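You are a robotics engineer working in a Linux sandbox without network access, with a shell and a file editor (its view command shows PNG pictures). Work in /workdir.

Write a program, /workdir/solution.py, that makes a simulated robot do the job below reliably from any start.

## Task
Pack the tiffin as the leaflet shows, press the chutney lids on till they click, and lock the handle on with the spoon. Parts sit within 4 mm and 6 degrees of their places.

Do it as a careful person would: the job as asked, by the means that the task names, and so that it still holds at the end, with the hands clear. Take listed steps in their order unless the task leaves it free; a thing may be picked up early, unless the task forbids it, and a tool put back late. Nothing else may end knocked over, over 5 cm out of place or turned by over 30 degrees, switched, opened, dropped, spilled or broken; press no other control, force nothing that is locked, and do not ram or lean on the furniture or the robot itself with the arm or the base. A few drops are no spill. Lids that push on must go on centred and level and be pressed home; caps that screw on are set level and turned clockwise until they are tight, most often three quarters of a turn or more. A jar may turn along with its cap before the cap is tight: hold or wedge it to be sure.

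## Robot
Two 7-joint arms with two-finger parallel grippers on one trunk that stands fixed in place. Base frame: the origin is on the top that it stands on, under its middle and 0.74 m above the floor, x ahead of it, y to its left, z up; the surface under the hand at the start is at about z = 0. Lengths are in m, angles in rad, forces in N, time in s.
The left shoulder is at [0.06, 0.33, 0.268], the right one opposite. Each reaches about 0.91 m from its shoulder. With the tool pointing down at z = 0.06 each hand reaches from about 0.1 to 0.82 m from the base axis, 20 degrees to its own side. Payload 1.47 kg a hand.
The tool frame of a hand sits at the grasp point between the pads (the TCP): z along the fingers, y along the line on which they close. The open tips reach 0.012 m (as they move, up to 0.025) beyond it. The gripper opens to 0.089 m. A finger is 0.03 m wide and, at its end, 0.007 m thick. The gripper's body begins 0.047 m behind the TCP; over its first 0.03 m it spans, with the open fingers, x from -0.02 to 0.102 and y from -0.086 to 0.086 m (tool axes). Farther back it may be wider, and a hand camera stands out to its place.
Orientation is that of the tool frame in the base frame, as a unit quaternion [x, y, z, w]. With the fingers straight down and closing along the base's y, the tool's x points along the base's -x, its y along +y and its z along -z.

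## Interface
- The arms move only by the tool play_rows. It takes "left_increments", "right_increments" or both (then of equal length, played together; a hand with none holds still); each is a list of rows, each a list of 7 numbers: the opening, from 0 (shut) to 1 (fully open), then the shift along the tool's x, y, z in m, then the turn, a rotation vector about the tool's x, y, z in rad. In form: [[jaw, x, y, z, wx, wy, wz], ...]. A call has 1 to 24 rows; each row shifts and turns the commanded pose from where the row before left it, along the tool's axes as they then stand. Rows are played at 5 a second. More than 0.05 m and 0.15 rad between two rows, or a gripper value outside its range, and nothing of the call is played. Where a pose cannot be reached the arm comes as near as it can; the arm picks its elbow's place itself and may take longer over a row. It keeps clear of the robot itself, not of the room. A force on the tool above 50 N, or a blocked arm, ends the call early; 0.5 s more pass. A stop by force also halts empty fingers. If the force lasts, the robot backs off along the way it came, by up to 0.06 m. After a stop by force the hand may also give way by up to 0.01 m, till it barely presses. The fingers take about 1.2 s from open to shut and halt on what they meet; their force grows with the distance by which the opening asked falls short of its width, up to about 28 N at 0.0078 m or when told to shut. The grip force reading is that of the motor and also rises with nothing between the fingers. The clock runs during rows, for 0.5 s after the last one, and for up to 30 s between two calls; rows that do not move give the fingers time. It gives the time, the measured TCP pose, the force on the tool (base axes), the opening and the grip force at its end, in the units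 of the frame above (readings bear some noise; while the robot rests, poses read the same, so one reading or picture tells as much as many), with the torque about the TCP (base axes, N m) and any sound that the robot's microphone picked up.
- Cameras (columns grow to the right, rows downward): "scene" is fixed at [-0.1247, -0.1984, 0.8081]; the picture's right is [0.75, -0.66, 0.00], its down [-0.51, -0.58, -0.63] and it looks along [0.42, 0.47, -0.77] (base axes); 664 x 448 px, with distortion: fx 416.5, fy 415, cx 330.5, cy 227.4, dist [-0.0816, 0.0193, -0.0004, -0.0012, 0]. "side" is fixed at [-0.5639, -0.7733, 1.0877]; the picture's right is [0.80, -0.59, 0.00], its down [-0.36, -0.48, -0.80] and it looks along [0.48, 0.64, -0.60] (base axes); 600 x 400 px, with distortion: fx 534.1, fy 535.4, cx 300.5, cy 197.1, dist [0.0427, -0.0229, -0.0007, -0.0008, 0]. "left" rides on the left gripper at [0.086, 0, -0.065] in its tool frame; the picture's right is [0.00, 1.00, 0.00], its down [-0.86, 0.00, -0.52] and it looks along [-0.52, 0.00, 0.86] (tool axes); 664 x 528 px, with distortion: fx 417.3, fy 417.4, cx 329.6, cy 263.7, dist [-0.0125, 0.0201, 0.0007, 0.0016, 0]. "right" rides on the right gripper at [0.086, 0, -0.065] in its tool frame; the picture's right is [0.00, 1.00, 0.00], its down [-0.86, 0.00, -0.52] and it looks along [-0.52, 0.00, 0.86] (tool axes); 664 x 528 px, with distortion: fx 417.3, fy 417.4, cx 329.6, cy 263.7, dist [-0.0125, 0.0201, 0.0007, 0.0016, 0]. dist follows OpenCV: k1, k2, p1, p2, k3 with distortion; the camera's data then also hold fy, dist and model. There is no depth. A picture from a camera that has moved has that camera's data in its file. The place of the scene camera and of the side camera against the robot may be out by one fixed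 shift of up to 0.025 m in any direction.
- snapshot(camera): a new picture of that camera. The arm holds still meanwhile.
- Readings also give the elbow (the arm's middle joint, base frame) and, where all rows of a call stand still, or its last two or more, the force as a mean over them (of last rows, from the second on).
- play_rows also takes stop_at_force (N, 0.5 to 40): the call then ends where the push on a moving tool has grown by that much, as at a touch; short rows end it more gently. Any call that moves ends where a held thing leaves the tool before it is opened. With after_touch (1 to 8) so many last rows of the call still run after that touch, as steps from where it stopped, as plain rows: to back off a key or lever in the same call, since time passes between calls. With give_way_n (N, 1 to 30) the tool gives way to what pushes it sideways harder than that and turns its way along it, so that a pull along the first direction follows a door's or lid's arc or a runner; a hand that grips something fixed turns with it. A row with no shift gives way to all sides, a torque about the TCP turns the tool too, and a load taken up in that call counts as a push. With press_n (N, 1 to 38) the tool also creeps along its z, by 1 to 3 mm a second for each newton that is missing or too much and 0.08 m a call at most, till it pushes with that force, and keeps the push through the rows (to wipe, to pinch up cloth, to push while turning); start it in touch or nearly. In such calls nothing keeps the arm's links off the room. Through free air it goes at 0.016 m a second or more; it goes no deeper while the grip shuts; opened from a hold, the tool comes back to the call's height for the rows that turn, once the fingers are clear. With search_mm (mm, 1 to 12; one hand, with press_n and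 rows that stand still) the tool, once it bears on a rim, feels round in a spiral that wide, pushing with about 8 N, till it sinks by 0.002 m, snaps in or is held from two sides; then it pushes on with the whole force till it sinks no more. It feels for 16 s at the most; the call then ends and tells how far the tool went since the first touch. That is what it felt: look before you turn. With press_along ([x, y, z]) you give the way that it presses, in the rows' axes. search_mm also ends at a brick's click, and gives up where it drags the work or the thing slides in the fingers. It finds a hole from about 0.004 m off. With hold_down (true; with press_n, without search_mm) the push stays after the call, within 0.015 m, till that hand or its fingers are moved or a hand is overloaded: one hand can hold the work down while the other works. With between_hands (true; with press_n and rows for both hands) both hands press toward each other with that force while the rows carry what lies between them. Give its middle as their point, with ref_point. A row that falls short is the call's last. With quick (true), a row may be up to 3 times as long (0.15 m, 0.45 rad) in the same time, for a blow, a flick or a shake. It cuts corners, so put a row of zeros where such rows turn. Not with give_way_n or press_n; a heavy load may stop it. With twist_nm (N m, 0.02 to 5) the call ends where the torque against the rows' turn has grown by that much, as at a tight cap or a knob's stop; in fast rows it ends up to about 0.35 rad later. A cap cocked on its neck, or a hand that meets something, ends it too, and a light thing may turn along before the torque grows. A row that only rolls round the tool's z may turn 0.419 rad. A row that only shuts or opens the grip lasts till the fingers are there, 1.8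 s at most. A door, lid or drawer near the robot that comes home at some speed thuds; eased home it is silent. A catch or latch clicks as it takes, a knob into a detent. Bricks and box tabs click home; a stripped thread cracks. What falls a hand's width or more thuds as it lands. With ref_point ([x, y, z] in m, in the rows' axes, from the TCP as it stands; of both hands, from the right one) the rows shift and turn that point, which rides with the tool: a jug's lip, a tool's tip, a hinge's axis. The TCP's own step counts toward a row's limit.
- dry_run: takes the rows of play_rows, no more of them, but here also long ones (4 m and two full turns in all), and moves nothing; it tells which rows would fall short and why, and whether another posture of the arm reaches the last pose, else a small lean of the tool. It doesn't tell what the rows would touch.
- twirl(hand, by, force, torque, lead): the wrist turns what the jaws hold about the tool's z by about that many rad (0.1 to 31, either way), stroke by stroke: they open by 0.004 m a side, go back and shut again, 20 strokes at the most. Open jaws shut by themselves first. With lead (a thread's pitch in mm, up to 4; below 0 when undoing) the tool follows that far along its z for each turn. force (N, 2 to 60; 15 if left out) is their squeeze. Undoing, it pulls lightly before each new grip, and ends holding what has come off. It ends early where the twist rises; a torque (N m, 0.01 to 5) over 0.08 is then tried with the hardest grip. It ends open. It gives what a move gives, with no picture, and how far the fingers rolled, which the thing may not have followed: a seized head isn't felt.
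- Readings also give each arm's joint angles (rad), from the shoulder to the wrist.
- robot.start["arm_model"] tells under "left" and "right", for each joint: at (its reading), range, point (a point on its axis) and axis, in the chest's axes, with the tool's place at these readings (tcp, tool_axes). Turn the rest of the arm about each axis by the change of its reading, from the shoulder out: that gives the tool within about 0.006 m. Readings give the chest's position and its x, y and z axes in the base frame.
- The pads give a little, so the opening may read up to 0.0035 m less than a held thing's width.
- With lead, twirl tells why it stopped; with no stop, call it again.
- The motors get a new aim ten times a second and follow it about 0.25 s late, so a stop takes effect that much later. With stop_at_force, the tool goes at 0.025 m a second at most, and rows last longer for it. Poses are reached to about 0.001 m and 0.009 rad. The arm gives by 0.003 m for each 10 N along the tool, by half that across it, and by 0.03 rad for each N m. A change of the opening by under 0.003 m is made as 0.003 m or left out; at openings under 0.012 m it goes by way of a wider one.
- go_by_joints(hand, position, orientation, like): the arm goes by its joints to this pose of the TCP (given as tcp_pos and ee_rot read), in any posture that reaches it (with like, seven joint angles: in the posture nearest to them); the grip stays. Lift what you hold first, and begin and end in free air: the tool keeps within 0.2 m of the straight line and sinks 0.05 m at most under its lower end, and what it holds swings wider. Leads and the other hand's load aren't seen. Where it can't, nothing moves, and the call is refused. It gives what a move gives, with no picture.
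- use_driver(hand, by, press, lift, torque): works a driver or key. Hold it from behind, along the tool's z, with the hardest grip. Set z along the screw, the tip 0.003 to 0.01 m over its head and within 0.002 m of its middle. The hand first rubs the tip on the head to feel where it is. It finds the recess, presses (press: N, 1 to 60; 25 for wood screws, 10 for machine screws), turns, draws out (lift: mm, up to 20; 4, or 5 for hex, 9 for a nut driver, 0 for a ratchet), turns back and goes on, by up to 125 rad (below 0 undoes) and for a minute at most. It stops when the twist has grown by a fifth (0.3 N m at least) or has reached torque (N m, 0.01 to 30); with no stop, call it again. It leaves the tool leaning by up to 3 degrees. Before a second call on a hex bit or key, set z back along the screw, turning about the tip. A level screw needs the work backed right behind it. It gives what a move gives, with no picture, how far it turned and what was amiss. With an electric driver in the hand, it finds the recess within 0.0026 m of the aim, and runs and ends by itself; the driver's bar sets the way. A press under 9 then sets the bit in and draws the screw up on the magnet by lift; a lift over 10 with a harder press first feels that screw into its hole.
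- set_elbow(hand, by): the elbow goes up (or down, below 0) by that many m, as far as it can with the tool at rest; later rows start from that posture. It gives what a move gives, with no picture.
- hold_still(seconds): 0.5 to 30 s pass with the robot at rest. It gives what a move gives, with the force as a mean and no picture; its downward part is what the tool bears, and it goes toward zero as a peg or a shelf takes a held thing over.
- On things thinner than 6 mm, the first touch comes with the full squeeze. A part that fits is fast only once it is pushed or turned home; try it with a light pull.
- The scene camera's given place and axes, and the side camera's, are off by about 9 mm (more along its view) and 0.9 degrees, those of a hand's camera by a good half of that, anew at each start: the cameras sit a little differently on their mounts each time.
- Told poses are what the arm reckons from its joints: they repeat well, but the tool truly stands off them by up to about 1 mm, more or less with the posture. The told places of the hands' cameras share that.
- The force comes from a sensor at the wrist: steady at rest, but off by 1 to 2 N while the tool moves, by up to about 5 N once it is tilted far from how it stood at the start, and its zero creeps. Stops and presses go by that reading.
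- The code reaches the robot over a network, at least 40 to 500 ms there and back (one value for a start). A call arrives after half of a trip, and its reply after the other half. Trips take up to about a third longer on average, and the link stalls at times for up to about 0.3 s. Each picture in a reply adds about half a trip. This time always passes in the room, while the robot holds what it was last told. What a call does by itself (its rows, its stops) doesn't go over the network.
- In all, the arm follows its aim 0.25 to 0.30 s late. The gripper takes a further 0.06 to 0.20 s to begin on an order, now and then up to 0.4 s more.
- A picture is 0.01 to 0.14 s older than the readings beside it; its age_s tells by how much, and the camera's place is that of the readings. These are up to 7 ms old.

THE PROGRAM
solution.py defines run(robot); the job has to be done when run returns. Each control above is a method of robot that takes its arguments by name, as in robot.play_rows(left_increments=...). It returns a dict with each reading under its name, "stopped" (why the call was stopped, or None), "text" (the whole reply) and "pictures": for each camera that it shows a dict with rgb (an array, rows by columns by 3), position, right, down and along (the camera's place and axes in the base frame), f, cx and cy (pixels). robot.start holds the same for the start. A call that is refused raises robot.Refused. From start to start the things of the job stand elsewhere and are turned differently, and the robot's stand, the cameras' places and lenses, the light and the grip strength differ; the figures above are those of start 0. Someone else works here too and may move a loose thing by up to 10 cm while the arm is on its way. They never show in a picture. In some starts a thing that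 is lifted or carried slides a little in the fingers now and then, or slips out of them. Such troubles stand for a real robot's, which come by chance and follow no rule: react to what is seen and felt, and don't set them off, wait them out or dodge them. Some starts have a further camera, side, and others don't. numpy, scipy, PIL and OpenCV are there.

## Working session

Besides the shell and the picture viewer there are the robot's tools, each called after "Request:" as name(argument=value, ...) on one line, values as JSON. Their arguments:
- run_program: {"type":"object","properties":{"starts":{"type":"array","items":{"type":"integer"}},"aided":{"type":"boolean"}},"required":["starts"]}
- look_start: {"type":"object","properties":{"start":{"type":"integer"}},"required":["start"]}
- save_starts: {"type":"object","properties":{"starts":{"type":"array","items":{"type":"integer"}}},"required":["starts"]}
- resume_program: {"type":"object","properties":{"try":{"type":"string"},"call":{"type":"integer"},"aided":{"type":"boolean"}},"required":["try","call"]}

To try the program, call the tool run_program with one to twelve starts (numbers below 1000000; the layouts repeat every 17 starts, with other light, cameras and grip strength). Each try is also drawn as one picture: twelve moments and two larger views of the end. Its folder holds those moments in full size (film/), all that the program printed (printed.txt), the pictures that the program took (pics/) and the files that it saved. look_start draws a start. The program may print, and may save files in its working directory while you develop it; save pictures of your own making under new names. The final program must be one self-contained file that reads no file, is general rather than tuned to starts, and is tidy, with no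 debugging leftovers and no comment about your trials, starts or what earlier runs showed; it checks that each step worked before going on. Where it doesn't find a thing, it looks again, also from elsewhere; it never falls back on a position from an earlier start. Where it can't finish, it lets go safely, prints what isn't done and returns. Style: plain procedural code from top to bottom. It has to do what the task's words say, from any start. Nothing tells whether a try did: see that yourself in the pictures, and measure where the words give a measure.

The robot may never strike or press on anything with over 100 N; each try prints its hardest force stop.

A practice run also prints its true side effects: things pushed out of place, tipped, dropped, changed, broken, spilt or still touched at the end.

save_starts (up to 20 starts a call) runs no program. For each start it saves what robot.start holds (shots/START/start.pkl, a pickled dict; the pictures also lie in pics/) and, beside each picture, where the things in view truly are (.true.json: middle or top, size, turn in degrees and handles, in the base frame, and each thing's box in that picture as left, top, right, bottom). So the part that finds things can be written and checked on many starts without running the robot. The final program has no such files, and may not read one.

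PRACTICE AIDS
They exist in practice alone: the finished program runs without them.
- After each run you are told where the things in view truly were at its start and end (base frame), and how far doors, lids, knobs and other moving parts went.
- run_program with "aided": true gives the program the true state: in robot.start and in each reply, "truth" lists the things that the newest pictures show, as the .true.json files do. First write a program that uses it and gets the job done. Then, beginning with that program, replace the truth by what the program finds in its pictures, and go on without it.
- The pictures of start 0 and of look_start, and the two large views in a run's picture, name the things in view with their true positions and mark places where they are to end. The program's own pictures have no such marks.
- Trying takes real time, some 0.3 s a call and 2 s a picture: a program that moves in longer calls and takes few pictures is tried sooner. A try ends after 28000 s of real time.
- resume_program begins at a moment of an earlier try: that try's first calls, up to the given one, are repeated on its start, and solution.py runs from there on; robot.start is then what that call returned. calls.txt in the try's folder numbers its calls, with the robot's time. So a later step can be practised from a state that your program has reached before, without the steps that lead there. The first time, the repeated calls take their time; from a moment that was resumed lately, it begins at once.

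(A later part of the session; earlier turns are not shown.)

```bash
cd /workdir; cat src/m3_pics.py
```

```text
# ---------------------------------------------------------------- pictures

WOOD = np.array([0.45, 0.33, 0.22])
ROOM_BOX = (0, 1.0, -0.9, 1.2)
ROOM_STEP = 0.004


def finger_hulls(opening):
    """Convex pieces of the two fingers, as corner points in the tool frame."""
    half, tip = opening / 2, tip_reach(opening)
    boxes = [((-0.0155, 0.0155), (half - 0.0005, half + 0.0075), (tip - 0.045, tip + 0.0005)),
             ((-0.01, 0.01), (half, half + 0.014), (tip - 0.045, tip - 0.008)),
             ((-0.01, 0.01), (half, half + 0.021), (tip - 0.08, tip - 0.033)),
             ((-0.008, 0.008), (half, half + 0.05), (tip - 0.08, tip - 0.05))]
    return [np.array(list(itertools.product(*box))) * (1, side, 1) for box in boxes for side in (1, -1)]


def develop(raw, hand, tool, opening):
    """Turns a camera's reply into a picture that knows where it was taken from."""
    turn = Rotation.from_matrix(np.c_[raw["right"], raw["down"], raw["along"]])
    picture = {"hand": hand, "tool": tool, "opening": opening, "raw": np.asarray(raw["rgb"], np.uint8),
               "told": frame(raw["position"], turn.as_matrix()), "dist": np.array(raw.get("dist", np.zeros(5)), float),
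               "lens": np.array([[raw["f"], 0, raw["cx"]], [0, raw.get("fy", raw["f"]), raw["cy"]], [0, 0, 1]])}
    correct(picture)
    return picture


def correct(picture):
    """Applies what is known of the camera's mount and colour cast, and masks the fingers."""
    hand = picture["hand"]
    picture["pose"] = at(*-state["bias"][hand]) @ picture["told"] @ twist(state["mount"][hand])
    picture["rgb"] = cv2.GaussianBlur(picture["raw"] * np.float32(state["balance"][hand]), (0, 0), 0.7)
    picture["field"] = edge_field(picture["rgb"], 6)
    picture["seen"] = np.zeros(picture["raw"].shape[:2], np.uint8)
    picture["seen"][3:-3, 3:-3] = 1
    picture["seen"] = masked(picture, [moved(picture["tool"], hull) for hull in finger_hulls(picture["opening"])])["seen"]


def take_picture(hand):
    call("hold_still", seconds=0.5)
    reply = call("snapshot", camera=hand)
    keep(reply["pictures"][hand], reply, hand, state.get("tag", ""))  #DBG
    return develop(reply["pictures"][hand], hand, tool_now(hand), opening_now(hand))


def project(picture, points):
    """Pixel coordinates of points in the base frame."""
    local = (points - picture["pose"][:3, 3]) @ picture["pose"][:3, :3]
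    depth = np.maximum(local[..., 2], 0.004)
    x, y = local[..., 0] / depth, local[..., 1] / depth
    k1, k2, p1, p2, k3 = picture["dist"]
    a, b = np.clip(x, -1.1, 1.1), np.clip(y, -1.1, 1.1)
    r2 = a * a + b * b
    gain = 1 + r2 * (k1 + r2 * (k2 + r2 * k3))
    lens = picture["lens"]
    return np.stack([lens[0, 0] * (x * gain + 2 * p1 * a * b + p2 * (r2 + 2 * a * a)) + lens[0, 2],
                     lens[1, 1] * (y * gain + p1 * (r2 + 2 * b * b) + 2 * p2 * a * b) + lens[1, 2]], axis=-1)


def rays(picture, pixels):
    """Directions through pixels, in the camera's own axes."""
    flat = cv2.undistortPoints(np.array(pixels, float).reshape(-1, 1, 2), picture["lens"], picture["dist"])
    return np.c_[flat.reshape(-1, 2), np.ones(len(flat))]


def sample(image, pixels):
    """Image values at a list or a table of pixel positions; zero outside the image."""
    table = np.float32(pixels).reshape(-1, pixels.shape[-2], 2)
    return cv2.remap(image, table, None, cv2.INTER_LINEAR).reshape(pixels.shape[:-1] + image.shape[2:])


def outline(picture, points):
    return cv2.convexHull(np.int32(np.round(np.clip(project(picture, points), -20000, 20000))))


def masked(picture, hulls, window=None):
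    """The picture without what lies behind some convex bodies, or outside a convex window."""
    seen = picture["seen"].copy()
    if window is not None:
        seen &= cv2.erode(cv2.fillConvexPoly(np.zeros_like(seen), outline(picture, window), 1), np.ones((5, 5)))
    for hull in hulls:
        cv2.fillConvexPoly(seen, outline(picture, hull), 0)
        cv2.polylines(seen, [outline(picture, hull)], True, 0, 6)
    return dict(picture, seen=seen)


def shares(rgb):
    return rgb / (rgb.sum(axis=-1, keepdims=True) + 1e-3)


def level_grid(box, height, step):
    """Points of a level rectangle (x from, x to, y from, y to); rows run along y and columns along x."""
    x, y = np.meshgrid(np.arange(box[0], box[1], step), np.arange(box[2], box[3], step))
    return np.dstack([x, y, np.full_like(x, height)])


def box_round(pose, reach):
    return np.repeat(pose[:2, 3], 2) + (-reach, reach, -reach, reach)


def balance_colours(pictures):
    """Channel gains that take a camera's colour cast out of the table top."""
    grid = level_grid((0.1, 0.5, -0.4, 0.45), 0, 0.005)
    seen = np.vstack([sample(picture["raw"], project(picture, grid))[sample(picture["seen"], project(picture, grid)) > 0]
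                      for picture in pictures])
    tints = shares(np.float32(seen[(seen.max(axis=1) < 250) & (seen.max(axis=1) > 50)]))
    warmth = tints[:, 0] - tints[:, 2]
    return WOOD / np.median(tints[warmth > 0.6 * np.percentile(warmth, 85)], axis=0)


def bare_table(pictures, grid):
    """For each point of a grid on the table: in how many pictures it is in view, and in how many it is bare wood."""
    views, bare = np.zeros(grid.shape[:2]), np.zeros(grid.shape[:2])
    for picture in pictures:
        pixels, eye = project(picture, grid), picture["pose"][:3, 3]
        seen = (sample(picture["seen"], pixels) > 0) & (np.linalg.norm(grid - eye, axis=2) < 2.2 * eye[2])
        red, green, blue = np.moveaxis(shares(sample(picture["rgb"], pixels)), 2, 0)
        views += seen
        bare += seen & (red - blue > 0.115) & (abs(green - WOOD[1]) < 0.035)
    return views, bare


def measure_room(pictures):
    """Finds the two walls and the leaflets' stands from where the bare table ends."""
    grid = level_grid(ROOM_BOX, 0, ROOM_STEP)
    views, bare = bare_table(pictures, grid)
    labels, _ = ndimage.label(ndimage.binary_opening(bare > 0.3 * views, iterations=2))
    table = labels == np.bincount(labels[labels > 0]).argmax()
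    x, y = grid[0, :, 0], grid[:, 0, 1]
    left = np.percentile(np.where(table, y[:, None], -1).max(axis=0)[(x > 0.1) & (x < 0.62)], 80)
    depth = np.where(table, x, 0).max(axis=1)
    near = depth[(y < left) & (y > left - 1.05)]
    front = np.percentile(near, 88)
    leaflets = []
    if np.any(near < front - 0.1):
        foot = np.median(near[near < front - 0.1])
        covered = ndimage.binary_opening((depth < foot + 0.018) & (y < left - 0.15), iterations=4)
        for rows, in ndimage.find_objects(ndimage.label(covered | ndimage.binary_closing(covered, iterations=8))[0]):
            if len(y[rows]) * ROOM_STEP > 0.15:
                leaflets.append((foot, y[rows][0] - ROOM_STEP, y[rows][-1] + ROOM_STEP))
    return {"front": front, "left": left, "leaflets": leaflets, "clutter": left, "bare": bare > 0.6 * views}


def matched_rays(pictures):
    """Pairs of rays (picture, picture, ray, ray, weight) that meet the same mark in two pictures."""
    finder, marks, found = cv2.SIFT_create(1200, contrastThreshold=0.015, enable_precise_upscale=True), [], []
    for picture in pictures:
        grey = cv2.cvtColor(picture["raw"], cv2.COLOR_RGB2GRAY)
        spots, looks = finder.detectAndCompute(grey, cv2.erode(picture["seen"], np.ones((15, 15))))
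        if len(spots) > 10:
            marks.append((picture, rays(picture, [spot.pt for spot in spots]), np.array([spot.size for spot in spots]),
                          np.sqrt(looks / (looks.sum(axis=1, keepdims=True) + 1e-6))))
    for first, second in itertools.combinations(marks, 2):
        pairs = np.array([(best.queryIdx, best.trainIdx) for best, next_best in
                          cv2.BFMatcher().knnMatch(first[3], second[3], k=2) if best.distance < 0.75 * next_best.distance])
        if len(pairs) >= 12:
            found.append((first[0], second[0], first[1][pairs[:, 0]], second[1][pairs[:, 1]],
                          np.minimum(1, 4 / first[2][pairs[:, 0]])))
    return found


def ray_misses(matches, mount):
    """By how many pixels matched rays miss each other if the camera sits off its told place by mount."""
    offset, misses = twist(mount), []
    for first, second, first_rays, second_rays, weight in matches:
        step = inverse(first["told"] @ offset) @ second["told"] @ offset
        essential = np.cross(step[:3, 3], step[:3, :3], axis=0)
        a, b = second_rays @ essential.T, first_rays @ essential
        spread = np.sqrt((a[:, :2] ** 2 + b[:, :2] ** 2).sum(axis=1) + 1e-12)
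        misses.append(weight * first["lens"][0, 0] * (first_rays * a).sum(axis=1) / spread)
    return np.concatenate(misses)


def calibrate(hand, pictures):
    """Works out how a hand's camera really sits on its mount, and the level shift between its told place and the tool's."""
    own = [picture for picture in pictures if picture["hand"] == hand]
    matches, mount = matched_rays(own), state["mount"][hand]
    for scale in (5, 1.5, 0.4) if matches else ():
        mount = least_squares(lambda six: np.r_[ray_misses(matches, six), six * 30], mount, loss="cauchy",
                              f_scale=scale, x_scale=MM, max_nfev=25).x
    note("mount", hand, (mount * 1000).round(2), len(own), len(matches), (abs(ray_misses(matches, mount)) < 0.5).sum(), np.median(abs(ray_misses(matches, mount))))  #DBG
    terms = np.vstack([np.c_[np.eye(3, 2), picture["tool"][:3, :3]] for picture in own])
    spans = np.concatenate([picture["told"][:3, 3] - moved(picture["tool"], LENS) for picture in own])
    state["mount"][hand], state["bias"][hand] = mount, np.linalg.lstsq(terms, spans, rcond=0.05)[0][:2]
    for picture in own:
        correct(picture)
```

```bash
cd /workdir; grep -n "leaflet" src/*.py; cat src/m7_parts.py; cat src/m6_look.py; head -20 dev/t_pot.py; cat dev/off.py
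```

```text
src/m0_head.py:1:"""Packs the cheela tiffin as its leaflet shows and locks the handle on with the spoon.
src/m0_head.py:22:# In the leaflet's order: name, kind, tint, the part that it goes onto, and its place on that in mm.
src/m1_arm.py:114:    for foot, low, high in room["leaflets"]:
src/m3_pics.py:126:    """Finds the two walls and the leaflets' stands from where the bare table ends."""
src/m3_pics.py:136:    leaflets = []
src/m3_pics.py:142:                leaflets.append((foot, y[rows][0] - ROOM_STEP, y[rows][-1] + ROOM_STEP))
src/m3_pics.py:143:    return {"front": front, "left": left, "leaflets": leaflets, "clutter": left, "bare": bare > 0.6 * views}
src/m6_look.py:53:    note("room", [state["room"][key] for key in ("front", "left", "leaflets")])  #DBG


# ---------------------------------------------------------------- the parts and their places

def posts_of(kind, pose):
    """Upright cylinders (x, y, radius, top) that cover a part."""
    plan = SHAPES[kind]["plan"]
    if kind == "carrier":
        plan = np.vstack([plan, list(itertools.product((0.063, -0.063), (0.005, -0.005), [0.005], [UPRIGHT_TOP]))])
    return np.insert(moved(pose, plan[:, [0, 1, 3]]), 2, plan[:, 2], axis=1)


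def known_parts(ignore=()):
    return [part for name, part in state["parts"].items() if name not in ignore and part["pose"] is not None]


def posts_of_things(ignore):
    return np.vstack([np.zeros((0, 4))] + [posts_of(part["kind"], part["pose"]) for part in known_parts(ignore)])


def claim_room():
    """Widens the strip of table in which the arms may go low, so that it takes in all the parts."""
    posts = posts_of_things(())
    state["room"]["clutter"] = min(state["room"]["clutter"], (posts[:, 1] - posts[:, 2]).min() - 0.13)


def part_balls(name, pose):
    """Small balls that cover the underside and the upper edges of a part."""
    points = np.vstack([ring(max(radius * share - 4 * MM, MM), z)[::4 if radius * share > 0.05 else 12] + (x, y, 0)
                        for x, y, radius, top in state["parts"][name]["form"]["plan"]
                        for share, z in [(1, 4 * MM)] + [(0.5, 4 * MM)] * int(radius > 0.03) + [(1, top)] * int(top > 0.04)])
    return np.c_[moved(pose, points), np.full(len(points), 5 * MM)]


def gap_to_part(part, points):
    """How near some points come to a part. Room above it counts threefold."""
    x, y, z = moved(inverse(part["pose"]), points).T
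    kind, plan, radius = part["kind"], part["form"]["plan"], np.hypot(x, y)
    above = 3 * (z - part["form"]["top"])
    if kind in VESSELS:
        gaps = [(abs(radius - 58.5 * MM) - 1.5 * MM, above), (abs(abs(x) - 64 * MM) - 4 * MM, abs(y) - 12 * MM, above)]
        dividers = {"two-part tin": [y], "four-part tin": [x, y], "cover": []}[kind]
        gaps += [(abs(across) - MM, radius - 57 * MM, 3 * (z - 24.5 * MM)) for across in dividers]
    elif kind == "laddu":
        gaps = [(np.hypot(radius, np.maximum(z - 14.5 * MM, 0)) - 16.3 * MM,)]
    elif kind == "roll":
        gaps = [(np.hypot(y, np.maximum(z - 8.5 * MM, 0)) - 14 * MM, abs(x) - 42 * MM)]
    else:
        gaps = [(np.hypot(x - post[0], y - post[1]) - post[2], 3 * (z - post[3])) for post in plan]
    if kind == "carrier":
        gaps.append((abs(abs(x) - 63 * MM) - 1.5 * MM, abs(y) - 9 * MM, z - UPRIGHT_TOP))
    return min(np.max(sides, axis=0).min() for sides in gaps)


def overlaps(kind, pose, others):
    """Whether a part in this pose would share its room with one of the others."""
    mine = posts_of(kind, pose)
    for other in others:
        posts = posts_of(other["kind"], other["pose"])
        reach = mine[:, None, 2] + posts[:, 2] - np.linalg.norm(mine[:, None, :2] - posts[:, :2], axis=2)
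        step = abs(lowest_of(kind, pose) - other["pose"][2, 3])
        if reach.max() > 12 * MM and step < (0.03 if other["tint"] == "steel" else 0.012):
            return True
    return False


def find_parts(pictures):
    """Gives each missing part the best sighting that is left for it, the plainest first; True once none is missing."""
    parts, room = state["parts"].values(), state["room"]
    looks = [(part["kind"], part["tint"]) for part in parts]
    box = (0.03, room["front"], room["left"] - 1.1, room["left"])
    sightings = [(score, pose, look) for look in dict.fromkeys(looks)
                 for score, pose in detect(*look, pictures, box, RESTS_AT.get(look[0], 0), looks.count(look) + 3)]
    for score, pose, look in sorted(sightings, key=lambda sighting: -sighting[0]):
        wanting = [part for part in parts if part["pose"] is None and (part["kind"], part["tint"]) == look]
        if wanting and score > 0.42 and not overlaps(look[0], pose, known_parts()):
            wanting[0]["pose"] = pose
            note("found", wanting[0]["name"], round(score, 2), pose[:3, 3], round(yaw_of(pose) / DEG, 1), level=2)  #DBG
    return len(known_parts()) == len(parts)


def seat_of(part):
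    return state["parts"][part["host"]]["pose"] @ part["place"]


def goal_of(part, share=0.5):
    """Where a part is to lie: on its seat, making up for a share of its tin's offset in the carrier."""
    host = state["parts"][part["host"]]
    return at(*(seat_of(host) - host["pose"])[:2, 3] * share * (host["kind"] in VESSELS)) @ seat_of(part)


def landing_of(part):
    """Where a part is let go: at its goal, but a roll further out, which leaves room for a finger by the divider."""
    return seat_of(part) @ at(y=np.sign(part["place"][1, 3]) * 3.2 * MM) if part["kind"] == "roll" else goal_of(part)


def offset_of(part, share=0.5):
    """The level way from a packed part to its goal; for a lid, that of its pot."""
    part = state["parts"][part["host"]] if part["kind"] == "lid" else part
    return (goal_of(part, share) - part["pose"])[:2, 3]


def error_of(part):
    """How far a packed part lies off its place, be that reckoned from its tin or from the carrier."""
    return max(np.linalg.norm(offset_of(part, share)) for share in (0, 1))


def is_toppled(part):
    return tilt_of(part["pose"]) > 25 * DEG


def rides_level(part):
    """Whether the tool has to keep its lean while it carries a part."""
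    return part["kind"] != "spoon" and not is_toppled(part)


def top_vessel():
    """The tin or cover that was last put into the carrier, or else the carrier."""
    return [part for part in state["parts"].values() if part["packed"] and part["kind"] in VESSELS + ("carrier",)][-1]


def open_parts():
    """The packed parts that no tin covers yet."""
    names = list(state["parts"])
    return [state["parts"][name] for name in names[names.index(top_vessel()["name"]) + 1:] if state["parts"][name]["packed"]]


def relocate(part, pose):
    """Notes a part's new pose; what is packed onto it goes along."""
    change, part["pose"] = pose @ inverse(part["pose"]), pose
    for other in state["parts"].values():
        if other["packed"] and other["host"] == part["name"] and other is not part:
            relocate(other, change @ other["pose"])


# ---------------------------------------------------------------- looking round

SIGHT = np.array([-0.33, 0, 0.944])
HEADINGS = np.arange(12) * 30 * DEG


def eye_on(spot, distance, heading, pitch=0.0, lean=0.0):
    """The tool pose from which the hand's camera sees a spot clear of the fingers."""
    axes = (tool_down(heading=heading, pitch=pitch) @ twist([0, 0, 0, lean, 0, 0]))[:3, :3]
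    return frame(spot - axes @ (LENS + distance * SIGHT), axes)


def parking_posture(hand):
    """A posture that leans as far to the arm's own side as the room allows, with the shoulder's slim side inward."""
    for share in np.linspace(1, -0.1, 12):
        joints = np.array([-1.9, 0.4 * share, 1.9 - 1.2 * share, 1.55 - 0.3 * share, 0, 1.5, 0])
        if clearance(hand, joints, hand_balls(FULL_OPEN), (TRUNK_BALLS, np.zeros((0, 4)))) > 0.035:
            break
    return joints


def park(hand):
    goal = state["parked"][hand]
    return np.abs(joints_now(hand) - goal).max() < 0.05 or travel(hand, goal)


def look_from(hand, tools):
    """Takes a picture from the first of some tool poses that the arm can get to."""
    around, stances = surroundings(hand), dict.fromkeys([stance_of(hand, joints_now(hand)), STANCES[0]])
    for stance, tool in itertools.product(stances, tools):
        joints = best_posture(hand, stance, tool, hand_balls(opening_now(hand)), around, margin=0.012)
        if joints is not None and travel(hand, joints):
            return [take_picture(hand)]
    return []


def look_round_the_room():
    """Each hand turns on the spot and takes pictures, before any arm goes anywhere."""
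    pictures = []
    for hand in HANDS:
        joints, own = joints_now(hand), []
        for roll in np.copysign(1, joints[6]) * np.linspace(2.6, -2.6, 6):
            if go_to_posture(hand, np.r_[joints[:6], roll]) or not own:
                own.append(take_picture(hand))
        state["balance"][hand] = balance_colours(own)
        for picture in own:
            correct(picture)
        pictures += own
    state["room"] = measure_room(pictures)
    state["parked"] = {hand: parking_posture(hand) for hand in HANDS}
    note("room", [state["room"][key] for key in ("front", "left", "leaflets")])  #DBG
    return pictures


def survey(hand, phase=0):
    """Pictures of the hand's side of the table, from all sorts of heights and angles."""
    manners = ((0.34, 0, 0), (0.36, -0.35, 0.2), (0.45, 0.2, -0.25), (0.33, -0.2, -0.25), (0.42, 0.1, 0.3))
    room, pictures = state["room"], []
    ends = (room["left"] - 0.14, room["left"] - 1.0)
    rows = np.linspace(ends[0], min(0.15, ends[0] - 0.3), 3) if hand == "left" else \
        np.linspace(ends[1], max(0.0, ends[1] + 0.3), 3)
    spots = [(x, y, 0) for index, y in enumerate(rows) for x in (0.17, 0.35, 0.52)[::1 - 2 * (index % 2)]]
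    park(OTHER[hand])
    for index, spot in enumerate(spots, phase):
        distance, pitch, lean = manners[index % len(manners)]
        headings = sorted(HEADINGS, key=lambda heading: -np.cos(heading - 1.3 * index))
        pictures += look_from(hand, [eye_on(np.array(spot), distance + more, heading, pitch, lean)
                                     for more in (0, 0.05) for heading in headings])
    return pictures
exec(open('/workdir/dev/t_lean.py').read().split("if __name__")[0])
def crop(p,c,r=.04,size=200):
    u=project(p,np.array([c]))[0];d=np.linalg.norm(p['pose'][:3,3]-c);h=r/d*417
    return cv2.resize(cv2.getRectSubPix(p['raw'],(int(2*h),int(2*h)),tuple(map(float,u))),(size,size),interpolation=cv2.INTER_CUBIC)[::-1,::-1]
if __name__=='__main__':
    I=[]
    A=pics('059_start74',814,845);I+=[crop(p,np.array([.439,-.151,.014])) for p in A]
    g=state['parts']['green pot']['pose'][:3,3]+(0,0,.014);I+=[crop(p,g) for p in A]
    A=pics('059_start74',1003,1202);c=np.array([.242,.204,.02]);I+=[crop(p,c) for p in best_views(A,at(*c),8)]
    A=pics('059_start76',1000,1028);I+=[crop(p,np.array([.281,.135,.069])) for p in A]+[crop(p,np.array([.253,.09,.082])) for p in A]
    A=pics('059_start74',1274,1303);I+=[crop(p,np.array([.2448,-.0396,.005])) for p in A]
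    tile(I,8)
import sys,glob,pickle,os
for m in sorted(glob.glob('/workdir/src/m*.py'))+['/workdir/src/dbg.py']: exec(compile(open(m).read(),m,'exec'))
state.update(tag="",bias=dict.fromkeys(HANDS,np.zeros(2)),offline=True,mount={h:np.zeros(6) for h in HANDS},balance={h:np.ones(3) for h in HANDS})
def reset(): state.update(mount={h:np.zeros(6) for h in HANDS},balance={h:np.ones(3) for h in HANDS})
def loadp(f,use=False):
    d=pickle.load(open(f,'rb'))
    if use: state.update(bias=d.get('bias') or dict.fromkeys(HANDS,np.zeros(2)),mount=d['mount'],balance=d['balance'],room=d['room'],parts={n:dict(q,form=SHAPES[q['kind']]) for n,q in (d['parts'] or {}).items()},truth=d['truth'],now={h+'_joint angles':d['joints'][h] for h in HANDS})
    p=develop(d['raw'],d['hand'],d['tool'],d['opening']);p['d']=d;p['file']=f;return p
def tile(I,n,name='a'):
    I=list(I);H=max(i.shape[0] for i in I);W=max(i.shape[1] for i in I)
    I=[np.pad(np.uint8(np.clip(i,0,255)),((0,H-i.shape[0]),(0,W-i.shape[1]),(0,0))) for i in I]
    while len(I)%n:I.append(I[0]*0)
    cv2.imwrite(f'/workdir/pics/{name}.png',np.vstack([np.hstack(I[i:i+n]) for i in range(0,len(I),n)])[:,:,::-1])
def loadrun(d,cal=True):
    reset();F=sorted(glob.glob(d+'/p*.pkl'));P=[loadp(f) for f in F[:30]]
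    for h in HANDS: state['balance'][h]=balance_colours([p for p in P[:12] if p['hand']==h])
    for l in open(d+'/log.txt'):
        if 'mount' in l:
            w=l.split('mount')[1];state['mount'][w.split()[0]]=np.array(w.split('[')[1].split(']')[0].split(),float)/1000
    for p in P:correct(p)
    T={}
    for p in P:
        for o in p['d']['truth'] or []:T[o['name'],round(o['centre'][0],2),round(o['centre'][1],2)]=o
    return P,list(T.values())
def draw(p,items,zoom=3,pad=15,size=None):
    px=[project(p,moved(pose,edges_in_view(SHAPES[k],pose,p)[0][:,:3])) for k,pose in items];A=np.vstack(px)
    lo=np.maximum(A.min(0)-pad,0).astype(int);hi=np.minimum(A.max(0)+pad,[664,528]).astype(int)
    if size:zoom=size/max(hi-lo)
    im=cv2.resize(p['raw'][lo[1]:hi[1],lo[0]:hi[0]],None,fx=zoom,fy=zoom,interpolation=cv2.INTER_CUBIC)
    for a,c in zip(px,itertools.cycle([(255,0,255),(0,80,255),(0,255,255)])):
        for u in a: cv2.circle(im,tuple(np.int32(((u-lo+0.5)*zoom-0.5)*16).tolist()),18,c,-1,cv2.LINE_AA,4)
    return im[::-1,::-1]
```

```bash
cd /workdir; cat src/m1_arm.py
```

```text
# ---------------------------------------------------------------- the arms and the room around them

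SHOULDER = {"left": np.array([0.06, 0.33, 0.268]), "right": np.array([0.06, -0.33, 0.268])}
SENSE = {"left": -1, "right": 1}
LINKS = np.array([(0, 0, 0), (0, 0, 0), (0, 0, 0), (0.0525, 0, 0.293), (-0.0775, 0, 0.3425), (0, 0, 0),
                  (-0.076, 0, 0.097)])
FLANGE = at(z=0.1498, yaw=np.pi)
LOWEST = np.array([-2.9, -1.3, -2.9, 0.6, -2.92, -1.5, -2.92])
HIGHEST = np.array([2.9, 1.75, 2.9, 3.08, 2.92, 2.9, 2.92])
# Ways to hold an arm: the swings of the wrist round the tool's axis, and the way the upper arm leans (0 for either).
# In all but the first the wrist is turned over, which brings the hand close to its own shoulder.
STANCES = [((0.0, 0.2, -0.2, 0.4, -0.4, 0.6, -0.6, 0.85, -0.85), 0)] + [
    ((2.7 * side, 2.5 * side, 2.3 * side), lean) for side in (1, -1) for lean in (1, -1)]
LENS = np.array([0.086, 0, -0.065])
# Balls (joint, place, radius) that cover an arm: the shoulder and upper arm, the elbow and forearm, the wrist.
ARM_BALLS = ((1, (0, 0.045, 0.03), 0.07), (1, (0, -0.045, 0.03), 0.07), (2, (0, 0, 0.15), 0.06),
             (3, (0, 0, 0), 0.09), (3, (-0.03, 0.07, 0), 0.075), (3, (-0.0775, 0, 0.08), 0.08), (3, (-0.0775, 0, 0.2), 0.06),
             (4, (0, 0, 0), 0.07), (4, (0, 0.053, -0.012), 0.05), (6, (0, 0, -0.1), 0.052))
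# The camera's pole and the feet of the two arms.
TRUNK_BALLS = np.array([(0, 0, 0.03, 0.055), (0.025, 0, 0.09, 0.048)]
                       + [(-0.01 - 0.13 * t, 0, 0.13 + 0.55 * t, 0.04) for t in np.linspace(0, 1, 12)]
                       + [(*SHOULDER[hand][:2], z, 0.055 if z else 0.066) for hand in HANDS for z in np.arange(5) * 0.05])


def joint_frames(hand, joints):
    """The frames of the seven joints and of the tool."""
    result, current = [], frame(SHOULDER[hand], np.eye(3))
    for index, angle in enumerate(joints):
        current = current @ frame(LINKS[index], rot_y(angle) if index % 2 else rot_z(SENSE[hand] * angle))
        result.append(current)
    return result + [current @ FLANGE]


def joints_for(hand, tool, swing, lean=0):
    """Joint angles for a tool pose, with the wrist swung that far round the tool's axis; None if out of reach."""
    flange = tool @ inverse(FLANGE)
    shoulder = moved(inverse(flange), SHOULDER[hand])
    roll = (np.pi - np.arctan2(shoulder[1], shoulder[0]) + swing) % (2 * np.pi) - np.pi
    wrist = flange[:3, :3] @ rot_z(-roll)
    span = wrist.T @ (flange[:3, 3] - SHOULDER[hand]) - LINKS[6]
    upper, fore = np.linalg.norm(LINKS[3:5], axis=1)
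    bend = (span @ span - upper ** 2 - fore ** 2) / (2 * upper * fore)
    if abs(bend) > 1:
        return None
    elbow = np.arccos(bend) + np.arcsin(LINKS[3, 0] / upper) - np.arcsin(LINKS[4, 0] / fore)
    across, _, along = rot_y(-elbow) @ LINKS[3] + LINKS[4]
    if abs(span[1]) > 0.97 * abs(across):
        return None
    turn = np.arcsin(-span[1] / across)
    if abs(swing) > 2:
        turn = np.copysign(np.pi, turn) - turn
    nod = np.arctan2(across * np.cos(turn), along) - np.arctan2(span[0], span[2])
    nod = (nod + 2) % (2 * np.pi) - 2
    axes = wrist @ rot_y(-nod) @ rot_z(-turn) @ rot_y(-elbow)
    lean = lean or -np.sign(axes[2, 0])
    spin = np.arctan2(lean * axes[2, 1], -lean * axes[2, 0]) if np.hypot(*axes[2, :2]) > 0.02 else 0.0
    axes = axes @ rot_z(-spin)
    joints = np.array([np.arctan2(-axes[0, 1], axes[1, 1]), np.arctan2(-axes[2, 0], axes[2, 2]),
                       spin, elbow, turn, nod, roll])
    joints[::2] *= SENSE[hand]
    return joints if np.all(joints > LOWEST) and np.all(joints < HIGHEST) else None


def stance_of(hand, joints):
    turn = SENSE[hand] * joints[4]
    return STANCES[0 if abs(turn) < np.pi / 2 else 1 + 2 * int(turn > 0) + int(joints[1] < 0)]


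def tip_reach(opening):
    """How far the fingertips stand beyond the TCP."""
    return np.sqrt(0.055 ** 2 - (opening / 2 - 0.0089) ** 2) - 0.030


def hand_balls(opening):
    """Balls (x, y, z, radius) that cover the gripper and its camera, in the tool frame."""
    half, tip = opening / 2, tip_reach(opening)
    finger = np.array([(0.009, half + 0.003, tip - 0.006, 0.006), (-0.009, half + 0.003, tip - 0.006, 0.006),
                       (0, half + 0.004, tip - 0.02, 0.012), (0, half + 0.008, tip - 0.045, 0.013),
                       (0, half + 0.024, -0.036, 0.012), (0, min(half + 0.037, 0.073), -0.054, 0.014),
                       (0, 0.018, -0.082, 0.04)])
    body = [(0, 0, -0.12, 0.045), (0, 0, -0.17, 0.045), (0.089, 0, -0.082, 0.024), (0.055, 0, -0.1, 0.02),
            (-0.04, 0, -0.098, 0.025)]
    return np.vstack([finger, finger * (1, -1, 1, 1), body])


def arm_balls(hand, joints, tool_balls):
    """Balls that cover an arm's links, and those of its tool, in the base frame."""
    frames = joint_frames(hand, joints)
    links = np.array([(*moved(frames[index], place), radius) for index, place, radius in ARM_BALLS])
    return links, np.c_[moved(frames[7], tool_balls[:, :3]), tool_balls[:, 3]]


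def gap_between(first, second):
    distance = np.linalg.norm(first[:, None, :3] - second[None, :, :3], axis=2)
    return (distance - first[:, None, 3] - second[None, :, 3]).min()


def surroundings(hand, ignore=(), other_joints=None):
    """What a hand has to keep clear of: the other arm as balls, and things as posts (x, y, radius, top)."""
    other = OTHER[hand]
    arm = arm_balls(other, joints_now(other) if other_joints is None else other_joints, hand_balls(FULL_OPEN))
    return np.vstack(arm), posts_of_things(ignore)


def clearance(hand, joints, tool_balls, around):
    """The least gap between an arm in this posture and everything around it. Gaps to the arms count less."""
    links, tool = arm_balls(hand, joints, tool_balls)
    balls = np.vstack([links[2:], tool])
    x, y, z, radius = balls.T
    room, posts = state["room"], around[1]
    gaps = [room["front"] - x, room["left"] - y, np.maximum(y - room["clutter"], z - 0.19)]
    for foot, low, high in room["leaflets"]:
        gaps.append(np.maximum.reduce([low - y, y - high, z - 0.28, 0.875 * (foot - x) + 0.484 * z]))
    level = np.hypot(x - posts[:, :1], y - posts[:, 1:2]) - posts[:, 2:3]
    gaps.extend(np.maximum(level, z - posts[:, 3:]))
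    padded = np.c_[x, y, z, np.maximum(radius, 0.022)]
    to_arms = min(gap_between(padded, around[0]) - 0.005, gap_between(padded[5:], links[:3]) + 0.008)
    return min((np.min(gaps, axis=0) - radius).min(), gap_between(balls[1:], TRUNK_BALLS), 0.6 * to_arms)


def doubt_about(hand, joints):
    """A cost for how near a posture is to those that the robot has refused."""
    offsets = [np.abs(joints - other) for side, other in state["refused"] if side == hand]
    return sum(np.inf if offset.max() < 0.1 else 0.7 * (offset[:6].max() < 0.4) for offset in offsets)


def postures(hand, stance, tools, tool_balls, around, margin=0.004):
    """Yields (cost, joint angles at the first pose) for every swing of the wrist in which all the poses are clear."""
    swings, lean = stance
    for swing in swings:
        chain, least = [], 1.0
        for tool in tools:
            joints = joints_for(hand, tool, swing, lean)
            if joints is None or (chain and abs(joints[6] - chain[-1][6]) > 1.5):
                break
            least = min(least, clearance(hand, joints, tool_balls, around))
            if least < margin:
                break
            chain.append(joints)
        else:
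            doubt = doubt_about(hand, chain[0])
            if doubt < np.inf:
                yield abs(swing - swings[0]) + 0.01 / (least - margin + 0.004) + doubt, chain[0]
            if least > 0.025 and not doubt:
                return


def best_posture(hand, stance, tool, tool_balls, around, margin=0.004):
    found = postures(hand, stance, [tool], tool_balls, around, margin)
    return min(found, key=lambda posture: posture[0], default=(0, None))[1]


def stretch_is_clear(hand, start, end, tool_balls, around, steady):
    """Whether the arm can go by its joints between two postures, no closer to things than at the ends."""
    if steady:
        first, middle, last = (joint_frames(hand, joints)[7][2, :3] for joints in (start, (start + end) / 2, end))
        if np.linalg.norm(middle - (first + last) / 2) > 0.15:
            return False
    if any(doubt_about(hand, joints) == np.inf for joints in pieces(hand, start, end)[:-1]):
        return False
    needed = min(0.014, *(clearance(hand, joints, tool_balls, around) - 0.002 for joints in (start, end)))
    count = int(sweep(start, end) / 0.02) + 2
    steps = sorted(np.linspace(0, 1, count + 1)[1:-1], key=lambda step: abs(step - 0.5))
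    return all(clearance(hand, start + (end - start) * step, tool_balls, around) > needed for step in steps)


def sweep(start, end):
    """Roughly how far the arm's links move between two postures."""
    return np.abs(end - start) @ (0.5, 0.5, 0.3, 0.4, 0.2, 0.2, 0.12)


def pieces(hand, start, end):
    """The postures that cut a stretch into pieces on which the tool neither strays nor sinks far."""
    middle = (start + end) / 2
    first, between, last = (joint_frames(hand, joints)[7][:3, 3] for joints in (start, middle, end))
    if np.linalg.norm(between - (first + last) / 2) < 0.15 and between[2] > min(first[2], last[2]) - 0.03:
        return [end]
    return pieces(hand, start, middle) + pieces(hand, middle, end)


def stations(hand, ends, tool_balls, around):
    """Yields postures to pass through: straight over the two ends first, then anywhere."""
    ends = [(stance_of(hand, joints), joint_frames(hand, joints)[7]) for joints in ends]
    for height in (0.14, 0.22, 0.28, 0.35):
        for stance, tool in ends:
            if tool[2, 3] < height - 0.01:
                yield best_posture(hand, stance, raised(tool, height - tool[2, 3]), tool_balls, around)
    chance, first, last = state["chance"], ends[0][1][:2, 3], ends[1][1][:2, 3]
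    for stance, tool in ends * 300:
        place = first + chance.random() * (last - first) + chance.normal(0, 0.08, 2)
        turned = frame((*place, chance.uniform(0.12, 0.38)), rot_z(chance.normal(0, 1.2)) @ tool[:3, :3])
        yield best_posture(hand, stance, turned, tool_balls, around, 0.02)


def find_route(hand, start, goal, tool_balls, around, steady, roundabout=False):
    """Postures that lead clear of everything from one posture to another, or None."""
    def link(chains, joints):
        nearest = sorted(chains, key=lambda chain: sweep(chain[-1], joints) + 0.1 * len(chain))[:3]
        return next((chain + [joints] for chain in nearest
                     if stretch_is_clear(hand, chain[-1], joints, tool_balls, around, steady)), None)

    if not roundabout and stretch_is_clear(hand, start, goal, tool_balls, around, steady):
        return pieces(hand, start, goal)
    outward, homeward = [[start]], [[goal]]
    for joints in itertools.islice(stations(hand, (start, goal), tool_balls, around), 8 * roundabout, None):
        if joints is not None:
            out, home = link(outward, joints), link(homeward, joints)
            if out and home:
                chain = out + home[-2::-1]
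                return [piece for a, b in zip(chain, chain[1:]) for piece in pieces(hand, a, b)]
            if out or home:
                (outward if out else homeward).append(out or home)
    return None
```

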